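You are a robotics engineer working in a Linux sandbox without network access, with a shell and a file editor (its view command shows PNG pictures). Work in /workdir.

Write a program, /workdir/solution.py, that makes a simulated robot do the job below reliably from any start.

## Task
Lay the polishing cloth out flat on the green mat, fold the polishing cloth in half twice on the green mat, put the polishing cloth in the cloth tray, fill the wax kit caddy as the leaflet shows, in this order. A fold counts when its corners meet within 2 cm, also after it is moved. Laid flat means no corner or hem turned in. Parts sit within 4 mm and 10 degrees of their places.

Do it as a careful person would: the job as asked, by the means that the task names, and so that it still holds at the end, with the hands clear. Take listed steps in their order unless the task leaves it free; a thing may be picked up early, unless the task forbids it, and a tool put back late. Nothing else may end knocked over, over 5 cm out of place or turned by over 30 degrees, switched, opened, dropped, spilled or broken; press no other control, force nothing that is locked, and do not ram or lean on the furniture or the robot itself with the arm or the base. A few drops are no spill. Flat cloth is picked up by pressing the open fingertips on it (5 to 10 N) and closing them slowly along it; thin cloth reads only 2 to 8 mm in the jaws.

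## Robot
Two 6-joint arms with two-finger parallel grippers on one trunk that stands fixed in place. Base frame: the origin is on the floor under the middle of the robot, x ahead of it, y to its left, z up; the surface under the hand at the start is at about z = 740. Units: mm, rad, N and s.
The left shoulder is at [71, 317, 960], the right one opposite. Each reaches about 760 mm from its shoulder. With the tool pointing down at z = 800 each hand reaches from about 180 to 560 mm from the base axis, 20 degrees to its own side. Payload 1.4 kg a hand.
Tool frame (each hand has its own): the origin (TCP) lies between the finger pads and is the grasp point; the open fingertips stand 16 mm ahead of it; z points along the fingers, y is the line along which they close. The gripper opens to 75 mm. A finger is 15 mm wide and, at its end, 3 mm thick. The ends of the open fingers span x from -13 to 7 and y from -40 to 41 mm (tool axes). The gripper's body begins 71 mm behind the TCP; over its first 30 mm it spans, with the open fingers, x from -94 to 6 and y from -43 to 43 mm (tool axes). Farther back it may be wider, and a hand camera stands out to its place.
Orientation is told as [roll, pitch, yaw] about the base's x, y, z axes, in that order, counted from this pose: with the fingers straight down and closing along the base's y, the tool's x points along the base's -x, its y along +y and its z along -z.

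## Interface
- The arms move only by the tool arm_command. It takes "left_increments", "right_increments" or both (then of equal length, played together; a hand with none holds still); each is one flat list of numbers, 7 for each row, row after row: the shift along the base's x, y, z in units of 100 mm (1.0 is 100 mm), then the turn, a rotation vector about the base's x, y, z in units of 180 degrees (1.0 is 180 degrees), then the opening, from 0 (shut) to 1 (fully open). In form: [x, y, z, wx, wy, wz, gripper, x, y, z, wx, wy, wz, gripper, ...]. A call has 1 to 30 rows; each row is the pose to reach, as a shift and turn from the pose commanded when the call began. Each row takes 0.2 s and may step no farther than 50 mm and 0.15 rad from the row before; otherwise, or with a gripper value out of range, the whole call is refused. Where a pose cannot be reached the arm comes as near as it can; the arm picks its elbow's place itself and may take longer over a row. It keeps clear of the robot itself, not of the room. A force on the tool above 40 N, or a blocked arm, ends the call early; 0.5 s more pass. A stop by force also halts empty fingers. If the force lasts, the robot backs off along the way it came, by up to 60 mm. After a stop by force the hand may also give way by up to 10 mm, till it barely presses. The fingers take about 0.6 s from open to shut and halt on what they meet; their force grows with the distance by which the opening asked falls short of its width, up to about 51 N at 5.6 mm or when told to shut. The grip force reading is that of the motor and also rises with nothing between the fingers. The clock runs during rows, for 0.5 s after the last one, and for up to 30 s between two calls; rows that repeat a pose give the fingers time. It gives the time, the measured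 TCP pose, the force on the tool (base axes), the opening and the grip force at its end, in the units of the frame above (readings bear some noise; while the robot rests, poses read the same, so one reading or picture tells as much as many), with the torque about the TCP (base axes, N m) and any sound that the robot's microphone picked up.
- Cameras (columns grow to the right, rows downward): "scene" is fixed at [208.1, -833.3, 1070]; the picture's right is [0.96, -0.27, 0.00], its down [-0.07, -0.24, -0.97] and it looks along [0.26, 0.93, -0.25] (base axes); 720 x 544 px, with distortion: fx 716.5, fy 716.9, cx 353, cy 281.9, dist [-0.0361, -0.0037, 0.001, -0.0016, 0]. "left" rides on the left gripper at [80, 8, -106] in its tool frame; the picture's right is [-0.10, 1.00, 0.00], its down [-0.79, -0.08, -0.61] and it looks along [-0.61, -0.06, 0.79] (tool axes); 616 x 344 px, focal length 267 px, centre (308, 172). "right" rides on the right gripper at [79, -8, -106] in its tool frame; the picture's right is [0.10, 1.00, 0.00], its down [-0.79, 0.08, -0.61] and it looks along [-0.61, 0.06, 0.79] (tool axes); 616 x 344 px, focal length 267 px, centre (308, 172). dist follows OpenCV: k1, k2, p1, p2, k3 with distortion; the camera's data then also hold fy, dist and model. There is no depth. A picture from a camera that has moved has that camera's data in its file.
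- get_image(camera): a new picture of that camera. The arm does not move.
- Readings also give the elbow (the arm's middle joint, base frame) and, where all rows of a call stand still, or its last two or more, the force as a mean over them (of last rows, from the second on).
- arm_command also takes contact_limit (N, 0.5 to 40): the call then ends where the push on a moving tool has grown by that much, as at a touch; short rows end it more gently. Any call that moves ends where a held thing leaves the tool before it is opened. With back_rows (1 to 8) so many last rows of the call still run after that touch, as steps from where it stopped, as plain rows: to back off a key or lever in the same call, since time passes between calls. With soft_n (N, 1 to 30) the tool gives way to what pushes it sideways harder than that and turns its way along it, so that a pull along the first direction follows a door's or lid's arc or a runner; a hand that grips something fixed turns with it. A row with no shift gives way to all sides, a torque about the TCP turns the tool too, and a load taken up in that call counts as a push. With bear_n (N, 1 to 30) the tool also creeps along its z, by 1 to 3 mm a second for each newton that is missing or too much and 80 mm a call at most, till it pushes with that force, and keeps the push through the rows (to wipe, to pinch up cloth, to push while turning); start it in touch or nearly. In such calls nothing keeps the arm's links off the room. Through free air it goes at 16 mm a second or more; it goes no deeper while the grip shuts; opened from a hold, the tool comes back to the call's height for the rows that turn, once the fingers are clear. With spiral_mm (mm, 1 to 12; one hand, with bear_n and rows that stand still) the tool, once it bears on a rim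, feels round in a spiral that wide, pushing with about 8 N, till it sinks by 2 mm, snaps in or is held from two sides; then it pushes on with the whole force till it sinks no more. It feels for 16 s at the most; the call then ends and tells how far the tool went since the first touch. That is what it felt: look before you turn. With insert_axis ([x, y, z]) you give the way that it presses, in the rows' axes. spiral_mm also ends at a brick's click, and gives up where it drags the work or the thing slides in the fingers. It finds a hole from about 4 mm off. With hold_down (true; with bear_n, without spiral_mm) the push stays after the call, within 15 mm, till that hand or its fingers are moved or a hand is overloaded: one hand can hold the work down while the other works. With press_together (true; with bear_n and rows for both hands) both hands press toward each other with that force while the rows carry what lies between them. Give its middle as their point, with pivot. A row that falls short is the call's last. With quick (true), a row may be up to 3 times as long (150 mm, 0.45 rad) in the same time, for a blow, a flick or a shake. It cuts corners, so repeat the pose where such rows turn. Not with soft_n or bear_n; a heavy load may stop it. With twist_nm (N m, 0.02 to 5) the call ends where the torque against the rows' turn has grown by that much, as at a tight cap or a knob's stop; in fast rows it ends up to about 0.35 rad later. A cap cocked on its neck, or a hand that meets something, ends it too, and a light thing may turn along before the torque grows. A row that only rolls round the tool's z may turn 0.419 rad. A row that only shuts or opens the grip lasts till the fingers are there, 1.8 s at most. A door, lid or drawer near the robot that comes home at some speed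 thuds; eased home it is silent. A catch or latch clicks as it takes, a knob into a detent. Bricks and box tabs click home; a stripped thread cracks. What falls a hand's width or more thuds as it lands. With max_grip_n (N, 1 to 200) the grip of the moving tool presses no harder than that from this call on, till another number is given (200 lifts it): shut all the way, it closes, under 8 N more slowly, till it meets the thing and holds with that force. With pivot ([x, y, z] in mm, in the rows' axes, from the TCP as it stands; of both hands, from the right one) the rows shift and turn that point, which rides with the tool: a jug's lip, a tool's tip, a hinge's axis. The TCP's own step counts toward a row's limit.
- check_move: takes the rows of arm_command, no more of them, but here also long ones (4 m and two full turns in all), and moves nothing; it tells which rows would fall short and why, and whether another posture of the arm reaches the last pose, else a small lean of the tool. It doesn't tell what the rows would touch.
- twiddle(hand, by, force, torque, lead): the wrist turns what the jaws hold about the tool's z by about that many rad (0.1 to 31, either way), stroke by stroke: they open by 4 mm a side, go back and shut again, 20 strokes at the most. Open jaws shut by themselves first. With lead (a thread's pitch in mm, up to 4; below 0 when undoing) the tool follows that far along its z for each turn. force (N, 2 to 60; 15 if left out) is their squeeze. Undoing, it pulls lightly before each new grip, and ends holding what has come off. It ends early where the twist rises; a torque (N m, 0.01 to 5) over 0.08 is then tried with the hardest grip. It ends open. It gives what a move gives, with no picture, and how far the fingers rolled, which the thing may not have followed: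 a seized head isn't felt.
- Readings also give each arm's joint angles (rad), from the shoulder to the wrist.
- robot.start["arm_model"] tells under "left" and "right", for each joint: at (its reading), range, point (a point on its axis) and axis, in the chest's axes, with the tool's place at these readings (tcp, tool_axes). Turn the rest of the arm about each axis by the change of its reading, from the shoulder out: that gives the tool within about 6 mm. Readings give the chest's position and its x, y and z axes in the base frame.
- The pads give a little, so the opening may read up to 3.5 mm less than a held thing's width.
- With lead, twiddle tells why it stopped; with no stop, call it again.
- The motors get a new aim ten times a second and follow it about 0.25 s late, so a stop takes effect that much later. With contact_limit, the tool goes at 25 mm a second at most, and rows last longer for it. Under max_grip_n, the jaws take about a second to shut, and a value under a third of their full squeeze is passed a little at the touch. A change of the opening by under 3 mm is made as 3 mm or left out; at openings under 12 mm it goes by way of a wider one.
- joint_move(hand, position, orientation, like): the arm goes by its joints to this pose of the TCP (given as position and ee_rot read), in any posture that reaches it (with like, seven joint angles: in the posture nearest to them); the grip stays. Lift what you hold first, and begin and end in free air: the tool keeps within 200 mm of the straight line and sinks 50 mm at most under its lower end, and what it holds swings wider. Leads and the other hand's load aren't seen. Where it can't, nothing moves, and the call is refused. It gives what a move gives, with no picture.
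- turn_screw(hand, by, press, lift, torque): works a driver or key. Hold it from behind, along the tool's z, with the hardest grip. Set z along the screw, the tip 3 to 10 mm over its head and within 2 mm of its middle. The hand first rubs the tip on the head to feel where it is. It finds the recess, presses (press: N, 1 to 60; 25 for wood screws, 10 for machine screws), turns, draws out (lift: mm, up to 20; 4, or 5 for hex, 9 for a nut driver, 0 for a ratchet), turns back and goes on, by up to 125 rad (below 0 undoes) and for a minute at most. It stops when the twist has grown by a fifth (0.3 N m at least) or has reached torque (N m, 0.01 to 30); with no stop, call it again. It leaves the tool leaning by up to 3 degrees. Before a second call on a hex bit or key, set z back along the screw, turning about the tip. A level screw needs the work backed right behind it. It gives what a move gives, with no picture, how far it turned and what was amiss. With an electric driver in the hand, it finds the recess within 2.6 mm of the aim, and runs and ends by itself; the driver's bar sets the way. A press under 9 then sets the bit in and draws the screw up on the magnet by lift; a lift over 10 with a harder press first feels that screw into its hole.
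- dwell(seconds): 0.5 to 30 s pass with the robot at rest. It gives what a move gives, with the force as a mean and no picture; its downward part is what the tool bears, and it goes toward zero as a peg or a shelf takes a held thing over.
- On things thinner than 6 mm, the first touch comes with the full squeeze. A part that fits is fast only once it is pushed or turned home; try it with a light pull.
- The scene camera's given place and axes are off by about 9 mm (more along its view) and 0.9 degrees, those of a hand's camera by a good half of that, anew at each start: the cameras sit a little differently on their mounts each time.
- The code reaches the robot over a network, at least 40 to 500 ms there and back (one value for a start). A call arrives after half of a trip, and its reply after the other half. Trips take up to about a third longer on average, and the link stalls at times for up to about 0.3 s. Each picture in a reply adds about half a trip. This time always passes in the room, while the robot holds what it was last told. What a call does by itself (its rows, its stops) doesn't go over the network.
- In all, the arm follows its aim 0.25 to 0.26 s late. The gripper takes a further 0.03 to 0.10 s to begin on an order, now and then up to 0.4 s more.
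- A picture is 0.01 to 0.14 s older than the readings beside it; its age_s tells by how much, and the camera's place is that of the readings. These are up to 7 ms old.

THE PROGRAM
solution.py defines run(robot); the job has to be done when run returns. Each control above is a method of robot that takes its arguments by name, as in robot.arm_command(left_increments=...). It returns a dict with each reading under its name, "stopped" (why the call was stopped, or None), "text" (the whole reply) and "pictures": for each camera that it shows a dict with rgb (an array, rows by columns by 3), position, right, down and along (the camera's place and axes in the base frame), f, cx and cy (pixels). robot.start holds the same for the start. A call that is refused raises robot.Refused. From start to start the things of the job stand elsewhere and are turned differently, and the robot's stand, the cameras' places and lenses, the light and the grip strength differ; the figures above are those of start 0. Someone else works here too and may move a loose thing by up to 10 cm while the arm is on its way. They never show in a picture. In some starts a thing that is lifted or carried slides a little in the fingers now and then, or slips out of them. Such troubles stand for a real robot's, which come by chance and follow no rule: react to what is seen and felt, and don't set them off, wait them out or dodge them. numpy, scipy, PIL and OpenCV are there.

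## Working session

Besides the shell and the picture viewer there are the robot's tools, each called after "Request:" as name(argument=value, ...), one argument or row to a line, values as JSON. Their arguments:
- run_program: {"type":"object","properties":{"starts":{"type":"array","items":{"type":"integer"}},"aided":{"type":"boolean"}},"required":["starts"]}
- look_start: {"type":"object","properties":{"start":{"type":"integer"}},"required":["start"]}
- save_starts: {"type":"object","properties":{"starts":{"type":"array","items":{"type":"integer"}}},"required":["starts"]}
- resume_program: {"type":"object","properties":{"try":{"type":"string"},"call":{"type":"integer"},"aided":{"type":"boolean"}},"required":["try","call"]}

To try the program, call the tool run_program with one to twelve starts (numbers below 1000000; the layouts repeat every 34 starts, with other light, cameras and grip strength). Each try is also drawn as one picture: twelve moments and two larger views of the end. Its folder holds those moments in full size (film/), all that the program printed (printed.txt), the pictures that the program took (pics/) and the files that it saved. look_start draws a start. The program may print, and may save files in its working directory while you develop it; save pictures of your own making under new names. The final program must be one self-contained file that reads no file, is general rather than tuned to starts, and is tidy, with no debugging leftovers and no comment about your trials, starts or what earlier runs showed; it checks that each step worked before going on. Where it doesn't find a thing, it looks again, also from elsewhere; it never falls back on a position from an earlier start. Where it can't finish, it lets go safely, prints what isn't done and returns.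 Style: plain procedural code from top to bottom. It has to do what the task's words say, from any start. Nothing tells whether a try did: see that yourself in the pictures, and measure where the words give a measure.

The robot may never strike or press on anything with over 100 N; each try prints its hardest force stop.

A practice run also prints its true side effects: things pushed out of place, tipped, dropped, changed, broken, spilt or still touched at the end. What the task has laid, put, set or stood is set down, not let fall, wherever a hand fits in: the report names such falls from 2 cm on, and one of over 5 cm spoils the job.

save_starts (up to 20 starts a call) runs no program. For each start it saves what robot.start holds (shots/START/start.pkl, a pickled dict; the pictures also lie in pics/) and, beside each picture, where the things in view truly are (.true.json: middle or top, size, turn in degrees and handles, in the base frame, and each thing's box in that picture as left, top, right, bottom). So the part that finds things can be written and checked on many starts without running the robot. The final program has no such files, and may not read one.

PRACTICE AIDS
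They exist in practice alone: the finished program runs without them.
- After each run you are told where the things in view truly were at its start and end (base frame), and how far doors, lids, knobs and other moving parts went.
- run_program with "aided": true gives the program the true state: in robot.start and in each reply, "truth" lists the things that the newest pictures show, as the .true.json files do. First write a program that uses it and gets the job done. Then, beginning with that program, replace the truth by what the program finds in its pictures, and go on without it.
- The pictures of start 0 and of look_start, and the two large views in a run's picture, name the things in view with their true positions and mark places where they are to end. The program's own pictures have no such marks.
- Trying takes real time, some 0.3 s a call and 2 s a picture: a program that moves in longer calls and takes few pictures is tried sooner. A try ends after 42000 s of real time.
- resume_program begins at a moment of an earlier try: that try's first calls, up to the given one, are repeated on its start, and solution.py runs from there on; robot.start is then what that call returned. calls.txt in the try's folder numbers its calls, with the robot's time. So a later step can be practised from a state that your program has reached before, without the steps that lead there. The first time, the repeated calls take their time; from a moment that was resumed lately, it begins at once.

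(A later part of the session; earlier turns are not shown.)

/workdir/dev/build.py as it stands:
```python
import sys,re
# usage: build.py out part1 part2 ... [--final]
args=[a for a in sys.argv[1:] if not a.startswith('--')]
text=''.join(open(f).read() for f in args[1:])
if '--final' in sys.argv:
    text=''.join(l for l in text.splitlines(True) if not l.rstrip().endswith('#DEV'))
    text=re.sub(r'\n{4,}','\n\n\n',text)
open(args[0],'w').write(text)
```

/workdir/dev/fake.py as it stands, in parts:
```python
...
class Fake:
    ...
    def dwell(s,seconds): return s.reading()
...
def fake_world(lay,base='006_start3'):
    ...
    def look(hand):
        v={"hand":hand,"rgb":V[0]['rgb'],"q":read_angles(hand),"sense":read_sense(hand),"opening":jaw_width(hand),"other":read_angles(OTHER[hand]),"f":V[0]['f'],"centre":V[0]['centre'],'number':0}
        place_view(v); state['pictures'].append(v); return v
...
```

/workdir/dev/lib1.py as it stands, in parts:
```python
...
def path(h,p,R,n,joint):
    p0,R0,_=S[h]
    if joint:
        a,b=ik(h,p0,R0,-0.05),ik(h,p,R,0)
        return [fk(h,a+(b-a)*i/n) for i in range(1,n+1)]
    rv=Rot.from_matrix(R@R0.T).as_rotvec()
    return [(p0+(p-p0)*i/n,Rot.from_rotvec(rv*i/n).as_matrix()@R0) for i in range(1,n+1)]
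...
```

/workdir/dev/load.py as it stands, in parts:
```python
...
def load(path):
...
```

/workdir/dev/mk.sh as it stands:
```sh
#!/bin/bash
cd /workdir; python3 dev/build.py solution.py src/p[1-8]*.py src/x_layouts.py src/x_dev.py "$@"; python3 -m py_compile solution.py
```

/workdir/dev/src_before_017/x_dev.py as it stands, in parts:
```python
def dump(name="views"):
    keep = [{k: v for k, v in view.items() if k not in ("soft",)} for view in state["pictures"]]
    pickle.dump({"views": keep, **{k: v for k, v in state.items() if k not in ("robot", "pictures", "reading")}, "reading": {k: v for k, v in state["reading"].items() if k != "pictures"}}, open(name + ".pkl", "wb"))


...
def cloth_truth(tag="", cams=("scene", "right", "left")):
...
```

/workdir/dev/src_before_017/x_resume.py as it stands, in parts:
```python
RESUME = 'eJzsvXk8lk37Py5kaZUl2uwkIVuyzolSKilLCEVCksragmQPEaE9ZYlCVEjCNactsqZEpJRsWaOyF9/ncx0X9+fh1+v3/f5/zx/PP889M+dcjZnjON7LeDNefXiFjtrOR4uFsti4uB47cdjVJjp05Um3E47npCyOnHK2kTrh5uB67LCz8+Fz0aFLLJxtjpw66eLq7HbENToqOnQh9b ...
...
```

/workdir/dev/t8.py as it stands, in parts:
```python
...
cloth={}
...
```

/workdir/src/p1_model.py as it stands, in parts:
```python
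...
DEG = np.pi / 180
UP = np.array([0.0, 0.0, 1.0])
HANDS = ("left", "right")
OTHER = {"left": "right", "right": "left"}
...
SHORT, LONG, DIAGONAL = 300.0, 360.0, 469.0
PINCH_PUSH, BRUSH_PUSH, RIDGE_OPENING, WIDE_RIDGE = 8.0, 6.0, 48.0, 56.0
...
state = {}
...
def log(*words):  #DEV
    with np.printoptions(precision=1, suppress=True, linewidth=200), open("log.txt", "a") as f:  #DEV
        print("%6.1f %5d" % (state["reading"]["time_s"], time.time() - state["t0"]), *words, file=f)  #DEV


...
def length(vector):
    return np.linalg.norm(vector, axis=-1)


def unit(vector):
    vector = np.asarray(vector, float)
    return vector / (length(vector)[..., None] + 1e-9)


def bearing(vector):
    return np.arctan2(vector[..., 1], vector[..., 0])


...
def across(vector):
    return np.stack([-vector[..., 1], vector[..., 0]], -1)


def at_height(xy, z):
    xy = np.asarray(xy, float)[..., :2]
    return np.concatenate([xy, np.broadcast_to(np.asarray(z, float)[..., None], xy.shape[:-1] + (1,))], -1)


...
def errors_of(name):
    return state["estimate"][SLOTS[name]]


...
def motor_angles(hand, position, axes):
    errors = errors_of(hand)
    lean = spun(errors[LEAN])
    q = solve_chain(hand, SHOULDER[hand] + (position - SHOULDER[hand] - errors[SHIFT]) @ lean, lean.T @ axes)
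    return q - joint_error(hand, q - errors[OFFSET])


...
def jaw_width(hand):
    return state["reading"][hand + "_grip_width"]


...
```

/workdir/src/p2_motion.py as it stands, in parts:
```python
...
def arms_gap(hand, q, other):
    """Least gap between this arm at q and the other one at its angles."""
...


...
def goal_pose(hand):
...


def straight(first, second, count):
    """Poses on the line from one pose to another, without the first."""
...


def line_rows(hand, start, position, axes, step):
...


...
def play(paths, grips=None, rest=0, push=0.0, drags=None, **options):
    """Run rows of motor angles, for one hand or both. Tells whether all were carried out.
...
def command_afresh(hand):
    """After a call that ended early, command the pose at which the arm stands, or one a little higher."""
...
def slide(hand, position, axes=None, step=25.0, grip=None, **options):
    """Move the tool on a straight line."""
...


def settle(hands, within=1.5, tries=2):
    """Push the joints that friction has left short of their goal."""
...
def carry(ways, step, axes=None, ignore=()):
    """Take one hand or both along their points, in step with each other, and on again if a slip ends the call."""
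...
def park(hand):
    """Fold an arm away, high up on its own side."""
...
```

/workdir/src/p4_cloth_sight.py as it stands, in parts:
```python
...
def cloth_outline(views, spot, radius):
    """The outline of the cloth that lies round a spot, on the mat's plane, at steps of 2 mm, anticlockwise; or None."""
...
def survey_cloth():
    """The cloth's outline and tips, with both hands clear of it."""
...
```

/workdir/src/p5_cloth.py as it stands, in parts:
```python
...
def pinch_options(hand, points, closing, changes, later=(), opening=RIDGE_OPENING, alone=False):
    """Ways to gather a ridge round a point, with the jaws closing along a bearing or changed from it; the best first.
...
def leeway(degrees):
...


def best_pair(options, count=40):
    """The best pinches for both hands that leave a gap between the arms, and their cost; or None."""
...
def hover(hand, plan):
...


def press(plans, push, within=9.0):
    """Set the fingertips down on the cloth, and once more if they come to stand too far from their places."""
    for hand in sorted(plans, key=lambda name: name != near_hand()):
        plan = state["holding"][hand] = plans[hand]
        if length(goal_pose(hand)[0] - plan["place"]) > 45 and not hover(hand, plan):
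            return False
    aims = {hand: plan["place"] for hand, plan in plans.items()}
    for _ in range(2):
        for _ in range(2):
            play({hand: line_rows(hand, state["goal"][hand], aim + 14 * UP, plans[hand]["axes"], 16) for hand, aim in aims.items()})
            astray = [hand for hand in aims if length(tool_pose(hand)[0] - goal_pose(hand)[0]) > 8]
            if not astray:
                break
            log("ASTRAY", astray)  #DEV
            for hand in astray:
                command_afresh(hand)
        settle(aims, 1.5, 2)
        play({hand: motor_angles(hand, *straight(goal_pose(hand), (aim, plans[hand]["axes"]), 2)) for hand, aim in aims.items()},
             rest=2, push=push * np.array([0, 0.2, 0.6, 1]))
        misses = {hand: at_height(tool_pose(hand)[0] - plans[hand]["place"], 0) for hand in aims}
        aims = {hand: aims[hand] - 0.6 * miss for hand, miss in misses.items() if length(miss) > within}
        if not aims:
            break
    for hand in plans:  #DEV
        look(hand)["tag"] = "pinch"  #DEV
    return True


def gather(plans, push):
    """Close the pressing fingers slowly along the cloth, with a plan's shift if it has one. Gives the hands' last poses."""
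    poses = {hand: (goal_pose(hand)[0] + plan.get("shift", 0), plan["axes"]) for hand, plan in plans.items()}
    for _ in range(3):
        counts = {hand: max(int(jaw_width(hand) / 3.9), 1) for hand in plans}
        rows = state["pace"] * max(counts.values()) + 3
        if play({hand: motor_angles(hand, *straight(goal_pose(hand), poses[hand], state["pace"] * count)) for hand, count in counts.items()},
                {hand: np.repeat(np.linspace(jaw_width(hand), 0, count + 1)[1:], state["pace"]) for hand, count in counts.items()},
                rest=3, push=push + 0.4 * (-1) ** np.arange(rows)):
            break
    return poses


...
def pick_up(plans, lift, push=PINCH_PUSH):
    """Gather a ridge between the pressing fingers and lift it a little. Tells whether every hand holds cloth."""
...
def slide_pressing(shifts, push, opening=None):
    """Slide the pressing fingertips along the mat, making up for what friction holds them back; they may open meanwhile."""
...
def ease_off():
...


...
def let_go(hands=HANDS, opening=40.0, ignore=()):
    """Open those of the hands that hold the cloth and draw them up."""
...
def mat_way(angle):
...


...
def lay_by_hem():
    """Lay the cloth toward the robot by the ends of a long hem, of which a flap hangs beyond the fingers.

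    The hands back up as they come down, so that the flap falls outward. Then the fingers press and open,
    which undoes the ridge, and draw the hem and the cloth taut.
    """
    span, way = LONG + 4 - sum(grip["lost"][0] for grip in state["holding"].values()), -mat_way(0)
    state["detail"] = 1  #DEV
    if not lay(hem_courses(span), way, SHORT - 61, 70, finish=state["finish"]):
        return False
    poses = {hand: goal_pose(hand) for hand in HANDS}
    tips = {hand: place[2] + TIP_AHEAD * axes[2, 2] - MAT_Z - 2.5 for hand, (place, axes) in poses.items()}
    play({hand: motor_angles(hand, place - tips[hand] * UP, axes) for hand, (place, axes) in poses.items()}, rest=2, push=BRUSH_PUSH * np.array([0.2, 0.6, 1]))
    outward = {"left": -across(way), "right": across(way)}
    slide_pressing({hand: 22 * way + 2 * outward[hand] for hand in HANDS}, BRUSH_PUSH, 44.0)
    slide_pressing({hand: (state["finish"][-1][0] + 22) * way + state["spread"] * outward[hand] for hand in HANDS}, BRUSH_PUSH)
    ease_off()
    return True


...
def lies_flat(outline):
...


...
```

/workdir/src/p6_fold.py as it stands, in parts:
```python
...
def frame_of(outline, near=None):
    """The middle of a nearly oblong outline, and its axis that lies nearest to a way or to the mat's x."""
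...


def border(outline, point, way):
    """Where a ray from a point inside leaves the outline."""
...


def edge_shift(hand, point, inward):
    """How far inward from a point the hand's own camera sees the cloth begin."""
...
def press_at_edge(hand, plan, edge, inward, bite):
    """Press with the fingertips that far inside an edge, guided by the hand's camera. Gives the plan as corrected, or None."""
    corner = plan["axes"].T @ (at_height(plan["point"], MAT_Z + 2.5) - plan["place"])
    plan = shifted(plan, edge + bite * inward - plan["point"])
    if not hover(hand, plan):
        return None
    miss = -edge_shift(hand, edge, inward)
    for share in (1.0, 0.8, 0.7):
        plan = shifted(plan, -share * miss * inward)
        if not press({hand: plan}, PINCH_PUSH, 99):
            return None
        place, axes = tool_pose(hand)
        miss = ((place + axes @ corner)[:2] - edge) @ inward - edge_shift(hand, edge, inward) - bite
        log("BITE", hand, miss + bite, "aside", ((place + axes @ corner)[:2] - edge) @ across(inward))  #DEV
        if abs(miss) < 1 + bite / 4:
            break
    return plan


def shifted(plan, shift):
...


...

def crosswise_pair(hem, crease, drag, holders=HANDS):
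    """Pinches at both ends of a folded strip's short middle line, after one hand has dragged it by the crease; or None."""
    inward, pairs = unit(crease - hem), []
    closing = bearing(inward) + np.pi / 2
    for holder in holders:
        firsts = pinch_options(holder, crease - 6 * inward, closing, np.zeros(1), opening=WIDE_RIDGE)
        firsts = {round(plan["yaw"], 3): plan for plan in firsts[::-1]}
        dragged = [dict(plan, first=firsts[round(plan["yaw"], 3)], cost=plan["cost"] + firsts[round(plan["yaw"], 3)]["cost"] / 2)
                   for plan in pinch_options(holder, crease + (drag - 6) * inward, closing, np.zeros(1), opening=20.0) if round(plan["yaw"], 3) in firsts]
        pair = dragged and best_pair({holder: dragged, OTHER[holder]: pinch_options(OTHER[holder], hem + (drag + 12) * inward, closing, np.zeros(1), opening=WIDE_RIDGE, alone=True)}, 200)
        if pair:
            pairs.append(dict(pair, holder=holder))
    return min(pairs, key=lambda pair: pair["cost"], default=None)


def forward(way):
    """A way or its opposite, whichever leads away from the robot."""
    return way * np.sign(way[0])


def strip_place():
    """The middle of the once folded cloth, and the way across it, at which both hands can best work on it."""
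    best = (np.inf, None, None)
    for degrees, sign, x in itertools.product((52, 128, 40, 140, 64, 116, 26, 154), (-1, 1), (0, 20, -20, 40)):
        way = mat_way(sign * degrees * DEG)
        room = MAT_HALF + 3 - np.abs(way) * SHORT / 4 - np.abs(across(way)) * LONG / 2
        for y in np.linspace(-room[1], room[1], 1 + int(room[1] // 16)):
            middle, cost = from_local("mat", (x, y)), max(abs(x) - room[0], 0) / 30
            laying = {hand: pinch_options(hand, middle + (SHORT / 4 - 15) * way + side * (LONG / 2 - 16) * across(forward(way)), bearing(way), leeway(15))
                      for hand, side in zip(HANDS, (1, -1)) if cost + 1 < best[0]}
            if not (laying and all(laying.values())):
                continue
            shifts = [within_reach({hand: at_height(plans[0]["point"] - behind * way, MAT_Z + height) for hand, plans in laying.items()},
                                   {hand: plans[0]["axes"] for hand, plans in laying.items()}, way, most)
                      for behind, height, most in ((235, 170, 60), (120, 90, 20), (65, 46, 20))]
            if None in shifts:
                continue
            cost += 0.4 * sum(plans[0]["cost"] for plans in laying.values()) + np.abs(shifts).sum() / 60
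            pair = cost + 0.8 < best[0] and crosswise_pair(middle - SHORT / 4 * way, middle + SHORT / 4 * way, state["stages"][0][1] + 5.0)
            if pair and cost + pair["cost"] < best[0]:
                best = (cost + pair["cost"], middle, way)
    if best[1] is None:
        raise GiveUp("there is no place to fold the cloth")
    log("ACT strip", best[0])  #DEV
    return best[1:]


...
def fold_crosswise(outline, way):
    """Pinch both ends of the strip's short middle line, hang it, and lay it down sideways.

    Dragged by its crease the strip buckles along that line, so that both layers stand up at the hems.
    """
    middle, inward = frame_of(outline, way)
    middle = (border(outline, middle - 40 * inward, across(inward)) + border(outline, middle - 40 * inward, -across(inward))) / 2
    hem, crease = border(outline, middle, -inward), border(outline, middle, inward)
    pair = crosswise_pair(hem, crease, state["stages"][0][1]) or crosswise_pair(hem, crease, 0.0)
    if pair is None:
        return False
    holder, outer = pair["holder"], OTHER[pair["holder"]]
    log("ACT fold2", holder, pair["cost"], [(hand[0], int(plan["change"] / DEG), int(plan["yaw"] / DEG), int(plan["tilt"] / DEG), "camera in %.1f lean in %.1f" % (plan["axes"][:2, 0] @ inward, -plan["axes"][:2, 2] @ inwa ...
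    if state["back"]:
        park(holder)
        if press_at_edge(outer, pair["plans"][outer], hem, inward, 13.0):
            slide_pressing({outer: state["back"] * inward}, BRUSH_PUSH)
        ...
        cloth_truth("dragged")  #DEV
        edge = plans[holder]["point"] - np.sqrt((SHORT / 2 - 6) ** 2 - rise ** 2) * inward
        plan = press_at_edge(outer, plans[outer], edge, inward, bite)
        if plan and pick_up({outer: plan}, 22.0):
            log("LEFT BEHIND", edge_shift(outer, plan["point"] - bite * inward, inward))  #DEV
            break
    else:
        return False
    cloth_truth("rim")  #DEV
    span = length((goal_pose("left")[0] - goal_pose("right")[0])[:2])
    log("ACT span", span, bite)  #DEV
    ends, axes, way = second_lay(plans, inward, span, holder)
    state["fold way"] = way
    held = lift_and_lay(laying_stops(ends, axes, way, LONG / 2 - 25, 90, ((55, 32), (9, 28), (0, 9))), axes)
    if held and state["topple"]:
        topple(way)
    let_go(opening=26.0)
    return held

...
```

```bash
cd /workdir; mkdir -p dev/old/run_022; cp src/p*.py dev/old/run_022/; cat > dev/mkresume.py <<'E'
# writes src/x_resume.py: the calibration of a recorded try and the outline of one survey, for resume experiments
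from load import *
import base64,zlib
V=load(sys.argv[1]); vs=[V[n-1] for n in state['surveys'][int(sys.argv[2])]]
keep={k:state[k] for k in ('estimate','doubt','mount','lens','parts','fixtures')}
keep['outline']=cloth_outline(vs,errors_of('mat')[:2],400)
keep['layout']=int(sys.argv[1].split('start')[1].split('_')[0])%34 if len(sys.argv)<4 else int(sys.argv[3])
open('/workdir/src/x_resume.py','w').write('RESUME = %r\n'%base64.b64encode(zlib.compress(pickle.dumps(keep))).decode()+'''

def resume(robot):
    import base64, zlib
    kept = pickle.loads(zlib.decompress(base64.b64decode(RESUME)))
    state.clear()
    state.update(robot=robot, aim={}, goal={}, sense={}, push={}, grip={}, holding={}, pictures=[], t0=time.time(), floor=870, pace=1, detail=1, **kept)
    state["reading"] = robot.dwell(seconds=0.5)
    for hand in HANDS:
        state["grip"][hand] = jaw_width(hand)
        command_afresh(hand)
''')
E
python3 - <<'E'
p='/workdir/src/p5_cloth.py'; s=open(p).read()
s=s.replace('''    for _ in range(2):
        for _ in range(2):
            play({hand: line_rows(hand, state["goal"][hand], aim + 14 * UP, plans[hand]["axes"], 16) for hand, aim in aims.items()})
''','''    for _ in range(2):
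        for _ in range(2):
            play({hand: rows_over(hand, aim, plans[hand]["axes"]) for hand, aim in aims.items()})
''')
s=s.replace('''def press(plans''','''def rows_over(hand, place, axes):
    """Rows to just above a place; fingertips that press first rise straight up, so as not to drag the cloth."""
    start, first = state["goal"][hand], np.zeros((0, 6))
    if state["push"][hand].any():
        position, held = goal_pose(hand)
        first = motor_angles(hand, position + np.outer([0, 7, 13], UP), held)
        start = first[-1]
    return np.vstack([first, line_rows(hand, start, place + 12 * UP, axes, 16)])


def press(plans''')
s=s.replace('''        counts = {hand: max(int(jaw_width(hand) / 3.9), 1) for hand in plans}
        rows = state["pace"] * max(counts.values()) + 3
        if play({hand: motor_angles(hand, *straight(goal_pose(hand), poses[hand], state["pace"] * count)) for hand, count in counts.items()},
                {hand: np.repeat(np.linspace(jaw_width(hand), 0, count + 1)[1:], state["pace"]) for hand, count in counts.items()},
                rest=3, push=push + 0.4 * (-1) ** np.arange(rows)):''','''        counts = {hand: max(int(jaw_width(hand) / 3.9), 1) for hand in plans}
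        if play({hand: motor_angles(hand, *straight(goal_pose(hand), poses[hand], count)) for hand, count in counts.items()},
                {hand: np.linspace(jaw_width(hand), 0, count + 1)[1:] for hand, count in counts.items()},
                rest=3, push=push * (1 + 0.05 * (-1) ** np.arange(max(counts.values()) + 3))):''')
s=s.replace('finish=state["finish"]','finish=((0, 42), (4, 26), (26, 3))').replace('(state["finish"][-1][0] + 22) * way + state["spread"] * outward','48 * way + 12 * outward')
open(p,'w').write(s)

p='/workdir/src/p6_fold.py'; s=open(p).read()
s=s.replace('''    if not hover(hand, plan):
        return None
    miss = -edge_shift(hand, edge, inward)
''','''    miss = 0.0
    if not state["push"][hand].any():
        if not hover(hand, plan):
            return None
        miss = -edge_shift(hand, edge, inward)
''')
a=s.index('def crosswise_pair'); b=s.index('def forward')
s=s[:a]+'''def crosswise_pair(hem, crease, drag):
    """Pinches at both ends of a folded strip's short middle line, after one hand has dragged it by the hem; or None."""
    inward, pairs = unit(crease - hem), []
    closing = bearing(inward) + np.pi / 2
    for outer in HANDS:
        firsts = {(round(plan["yaw"], 3), plan["tilt"]): plan for plan in pinch_options(outer, hem + 5 * inward, closing, np.zeros(1), opening=WIDE_RIDGE)}
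        dragged = [dict(plan, first=firsts[round(plan["yaw"], 3), plan["tilt"]])
                   for plan in pinch_options(outer, hem + (5 - drag) * inward, closing, np.zeros(1), opening=20.0)
                   if (round(plan["yaw"], 3), plan["tilt"]) in firsts and -plan["axes"][:2, 2] @ inward < -0.25]
        pair = dragged and best_pair({outer: dragged, OTHER[outer]: pinch_options(OTHER[outer], crease - (drag + 12) * inward, closing, leeway(7.5), opening=WIDE_RIDGE, alone=True)}, 200)
        if pair:
            pairs.append(dict(pair, outer=outer))
    return min(pairs, key=lambda pair: pair["cost"], default=None)


'''+s[b:]
s=s.replace('state["stages"][0][1] + 5.0)','state["drag"])')
a=s.index('    pair = crosswise_pair(hem, crease, state["stages"]'); b=s.index('    cloth_truth("rim")')
s=s[:a]+'''    pair = crosswise_pair(hem, crease, state["drag"])
    if pair is None:
        return False
    plans, outer, holder = pair["plans"], pair["outer"], OTHER[pair["outer"]]
    log("ACT fold2", outer, pair["cost"], [(hand[0], int(plan["change"] / DEG), int(plan["yaw"] / DEG), int(plan["tilt"] / DEG), "camera in %.1f lean in %.1f" % (plan["axes"][:2, 0] @ inward, -plan["axes"][:2, 2] @ inward)) for hand, plan in pair["plans"].items()])  #DEV
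    park(holder)
    plan = press_at_edge(outer, plans[outer]["first"], hem, inward, 12.0)
    if not plan:
        return False
    hem = plan["point"] - 12 * inward
    slide_pressing({outer: state["back"] * inward}, BRUSH_PUSH)
    ease_off()
    plan = press_at_edge(outer, plan, hem, inward, 4.0)
    if not (plan and pick_up({outer: plan}, 4.0)):
        return False
    cloth_truth("hem")  #DEV
    if jaw_width(outer) < 4.5:
        plan = shifted(plan, 13 * inward)
        play({}, {outer: [8, 16, 24, 30]})
        look(outer)["tag"] = "loose"  #DEV
        slide(outer, plan["place"] + 5 * UP, step=5)
        look(outer)["tag"] = "deeper"  #DEV
        pick_up({outer: plan}, 2.0, 0.0)
    start = goal_pose(outer)[0]
    carry({outer: [start + at_height(-state["drag"] * inward, state["rise"])]}, 9)
    cloth_truth("dragged")  #DEV
    look(outer)["tag"] = "dragged"  #DEV
    edge = hem + (SHORT / 2 - state["drag"] - 4) * inward
    plan = shifted(plans[holder], edge - 12 * inward - plans[holder]["point"])
    if not hover(holder, plan):
        return False
    plan = shifted(plan, -edge_shift(holder, edge, -inward) * inward)
    state["holding"][holder] = plan
    slide(holder, plan["place"] + 5 * UP, step=12)
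    settle([holder])
    look(holder)["tag"] = "around"  #DEV
    if not pick_up({holder: plan}, 4.0, 0.0):
        let_go([holder], WIDE_RIDGE)
        plan = press_at_edge(holder, plan, edge, -inward, 6.0)
        if not (plan and pick_up({holder: plan}, 4.0)):
            return False
'''+s[b:]
s=s.replace('log("ACT span", span, bite)','log("ACT span", span)')
open(p,'w').write(s)
E
cat > dev/e19.py <<'E'


def attempt(name, step, *arguments):
    try:
        done = step(*arguments)
    except GiveUp as e:
        log("TROUBLE", e)
        done = False
    let_go()
    log("DONE", name, done)
    return done


def params(k):
    state.update({"topple": 0, "back": 13, "drag": 20.0, "rise": 20.0, "scoops": ((8, 0, 8.0, 0), (12, 0, 8.0, 0)), "stow lift": 85})


STARTS = []


def run(robot):
    resume(robot)
    try:
        params(0)
        attempt("fold2", fold_crosswise, state["outline"], mat_way(-140 * DEG))
        outline, tips = survey_cloth()
        lies_flat(outline)
    except Exception as e:
        import traceback
        log("GIVEUP", traceback.format_exc())
    finally:
        dump()
E
cd dev; python3 mkresume.py 022_start0 7; ./mk.sh src/x_resume.py dev/e19.py; W=2 ONLY=fold1,fold2 python3 t8.py 0 9 2>&1 | cut -c1-330
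```

```text
0 [440. 100.] ['plan 6s'] sim 98 cpu 18 
    [ACT strip,1.2]
    [ACT fold,0.6,[0.0,0.0],-128.0] V2
    [ACT fold2,left,0.9,[(l,0,52,-24,camera in 0.9 lean in -0.4),(r,0,52,36,camera in 0.8 lean in 0.6)]]
    [ACT span,123.6]
    [ACT lay2,1.0,[25.1,-60.1],-45.0] GAP12 V2
9 [440.   0.] ['plan 9s'] sim 93 cpu 22 
    [ACT strip,1.1]
    [ACT fold,0.4,[0.0,-26.9],140.0] V2
    [ACT fold2,right,1.1,[(l,0,320,40,camera in 0.8 lean in 0.6),(r,0,140,20,camera in -0.9 lean in -0.3)]]
    [ACT span,123.3]
    [ACT lay2,1.1,[-60.1,-60.1],-135.0] V2
```

```bash
cd /workdir/dev; cat > t18.py <<'E'
# dry run of the resume driver with the fake robot
from fake import *
import base64,zlib,traceback
kept=pickle.loads(zlib.decompress(base64.b64decode(S.RESUME)))
fake_world(kept['layout']); state.update(kept); state['detail']=0
S.cloth_truth=lambda *a:None; S.edge_shift=lambda *a:0.0; S.dump=lambda *a:None; S.resume=lambda r:None
S.cloth_outline=lambda *a: kept['outline']
S.log=lambda *w: print(*w) if w[0].startswith(('ACT','GAP','DONE','TROUBLE','GIVE','BEYOND','shifts','PINCHED')) else None
S.run(state['robot'])
E
W=2 python3 t18.py 2>&1 | cut -c1-250
```

```text
DONE fold2 False
```

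```bash
cd /workdir/dev; cat > /tmp/t.py <<'E'
import sys; sys.path.insert(0,'/workdir/dev')
from fake import *
import base64,zlib
kept=pickle.loads(zlib.decompress(base64.b64decode(S.RESUME)))
fake_world(kept['layout']); state.update(kept)
outline=kept['outline']
middle, inward = frame_of(outline, mat_way(-140*DEG))
middle = (border(outline, middle - 40 * inward, across(inward)) + border(outline, middle - 40 * inward, -across(inward))) / 2
hem, crease = border(outline, middle, -inward), border(outline, middle, inward)
print(hem,crease,length(hem-crease))
closing = bearing(inward) + np.pi / 2
for drag in (0,10,20,30,45):
    a=pinch_options('left', hem + (5 - drag) * inward, closing, np.zeros(1), opening=20.0)
    b=pinch_options('right', crease - (drag + 12) * inward, closing, leeway(7.5), opening=WIDE_RIDGE, alone=True)
    g=arms_gap('left',np.array([p['q'] for p in a])[:,None],np.array([p['q'] for p in b]))
    i,j=np.unravel_index(g.argmax(),g.shape)
    print(drag,sorted((int(p['yaw']/DEG),int(p['tilt']/DEG)) for p in a)[:2],g.max(),a[i]['tilt']/DEG,b[j]['tilt']/DEG, crosswise_pair(hem,crease,drag) is not None)
E
python3 /tmp/t.py
```

```text
[487.6 122.9] [373.6  30.2] 146.99223109588246
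0 [(-140, -40), (-140, -36)] 14.36781258770273 -16.0 40.0 True
10 [(-140, -40), (-140, -36)] 3.8768447714836043 -12.0 40.0 False
20 [(-140, -40), (-140, -36)] 3.877080332435966 -12.0 40.0 False
30 [(-140, -40), (-140, -36)] -6.306703437000209 -8.0 40.0 False
45 [(-140, -40), (-140, -36)] -15.95881460457231 -4.0 40.0 False
```

```bash
cd /workdir/dev; grep -E " 42[0-9]\.[0-9] s" ../runs/022_start5/calls.txt; python3 mkresume.py 022_start5 10; ./mk.sh src/x_resume.py dev/e19.py; W=2 python3 t18.py 2>&1 | cut -c1-250
```

```text
245 420.7 s arm_command
246 420.8 s get_image
247 422.4 s arm_command
248 422.5 s get_image
249 422.8 s get_image
250 428.3 s arm_command
251 428.4 s get_image
252 429.4 s arm_command
ACT fold2 left 0.8899628488822777 [('l', 0, 39, -24, 'camera in 0.9 lean in -0.4'), ('r', 0, 39, 36, 'camera in 0.8 lean in 0.6')]
PINCHED [('left', 2.0, 0, 39, -24)]
PINCHED [('left', 2.0, 0, 39, -24)]
PINCHED [('right', 2.0, 0, 39, 36)]
ACT span 123.49211500944884
ACT lay2 0.7435450739200757 [ 60.1 -60.1] -45.55833457768835
shifts [0.0, 0.0, 0.0, 0.0, 0.0, 0.0, 0.0]
GAP 18
GAP 17
GAP 57
DONE fold2 True
```

Request:
resume_program(
  try="022_start5",
  call=249,
  aided=true,
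)

```text
start 5: the program ran to its end; ended at 508 s after 65 calls; force stops 0; side effects: none; picture: runs/023_start5/film.png
truly, at the start (base frame, mm): polishing cloth middle [392.0, 108.0, 764.0], its own corners [[403.0, 176.0, 746.0], [485.0, 132.0, 750.0], [333.0, 54.0, 744.0], [378.0, 186.0, 746.0]], 26% lying open; green mat top [390.0, 100.0, 743.0], turned -90.0 degrees; tray top [390.0, -255.0, 744.0], turned -90.0 degrees; wax kit caddy middle [490.0, 491.0, 755.0], turned -90.0 degrees; polish bottle middle [371.0, 427.0, 797.0], turned -96.0 degrees; glass rinse bottle middle [369.0, 361.0, 795.0], turned 114.0 degrees; tire gel bottle middle [314.0, 484.0, 790.0], turned -84.0 degrees; detailing brush middle [652.0, 375.0, 806.0], turned -98.0 degrees; car wax tin middle [276.0, 388.0, 763.0], turned 148.0 degrees; buffing pad middle [371.0, 590.0, 767.0], turned 158.0 degrees; waxing pad middle [286.0, 560.0, 767.0], turned -135.0 degrees; cloth tray middle [390.0, -255.0, 754.0], turned -90.0 degrees
truly, at the end (base frame, mm): polishing cloth middle [409.0, 81.0, 750.0], its own corners [[403.0, 164.0, 758.0], [398.0, 182.0, 758.0], [388.0, 195.0, 750.0], [381.0, 180.0, 752.0]], 26% lying open; green mat top [390.0, 100.0, 743.0], turned -90.0 degrees; tray top [390.0, -255.0, 744.0], turned -90.0 degrees; wax kit caddy middle [490.0, 491.0, 755.0], turned -90.0 degrees; polish bottle middle [371.0, 427.0, 797.0], turned -96.0 degrees; glass rinse bottle middle [369.0, 361.0, 795.0], turned 114.0 degrees; tire gel bottle middle [314.0, 484.0, 790.0], turned -84.0 degrees; detailing brush middle [652.0, 375.0, 806.0], turned -98.0 degrees; car wax tin middle [276.0, 388.0, 763.0], turned 148.0 degrees; waxing pad middle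 [286.0, 560.0, 767.0], turned -135.0 degrees; drying block middle [652.0, 375.0, 755.0], turned -98.0 degrees; cloth tray middle [390.0, -255.0, 754.0], turned -90.0 degrees
```

```bash
cd /workdir; wc -l src/*.py | grep -v x_res; ls runs | tail -20; grep -E "TRUTH|BITE|PINCHED|ACT" runs/023_start5/log.txt | cut -c1-260
```

```text
   255 src/p1_model.py
   392 src/p2_motion.py
   347 src/p3_sight.py
   139 src/p4_cloth_sight.py
   448 src/p5_cloth.py
   279 src/p6_fold.py
    47 src/x_dev.py
     3 src/x_layouts.py
  1922 total
021_start2
021_start22
021_start26
021_start4
021_start5
021_start8
021_start9
022_start0
022_start11
022_start12
022_start13
022_start17
022_start19
022_start2
022_start26
022_start4
022_start5
022_start8
022_start9
023_start5
 425.5     6 ACT fold2 left 0.8899628488822777 [('l', 0, 39, -24, 'camera in 0.9 lean in -0.4'), ('r', 0, 39, 36, 'camera in 0.8 lean in 0.6')]
 433.6    29 BITE left 12.032794685623301 aside -1.3787206441316648
 442.8    80 BITE left -0.9918436683143934 aside 1.8382040357345417
 447.4   102 BITE left 3.7420837435211505 aside 1.8771319801576376
 453.0   156 PINCHED [('left', 3.3, 0, 39, -24)]
 453.0   160 TRUTH hem [[166, -93, 7], [-36, 145, 3], [-36, 152, 1], [166, -92, 1]] open 0.49 top 24.0 sides [312.   7. 317.   6.] diag [318. 311.]
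 461.9   240 PINCHED [('left', 3.3, 0, 39, -24)]
 463.5   256 TRUTH dragged [[164, -88, 13], [-28, 143, 3], [-32, 152, 1], [165, -88, 1]] open 0.46 top 54.0 sides [301.  10. 310.  12.] diag [310. 301.]
 477.4   365 PINCHED [('right', 3.3, 0, 39, 36)]
 477.4   368 TRUTH rim [[157, -88, 8], [-30, 134, 3], [-33, 145, 1], [160, -90, 1]] open 0.43 top 53.0 sides [290.  12. 304.   8.] diag [301. 294.]
 477.4   368 ACT span 119.99899788505738
 477.4   371 ACT lay2 0.8729818799296838 [ 60.1 -60.1] -45.55833457768835
 487.6   460 TRUTH hanging [[-70, 102, 43], [-115, 139, 40], [-89, 155, 26], [-92, 147, 30]] open 0.09 top 225.0 sides [58. 34.  9. 52.] diag [59. 26.]
 495.2   544 TRUTH held [[13, 64, 15], [8, 82, 15], [-2, 95, 7], [-9, 80, 9]] open 0.23 top 52.0 sides [19. 18. 17. 28.] diag [35. 18.]
 507.6   595 TRUTH survey [[13, 64, 15], [8, 82, 15], [-2, 95, 7], [-9, 80, 9]] open 0.26 top 26.0 sides [19. 18. 17. 28.] diag [35. 18.]
```

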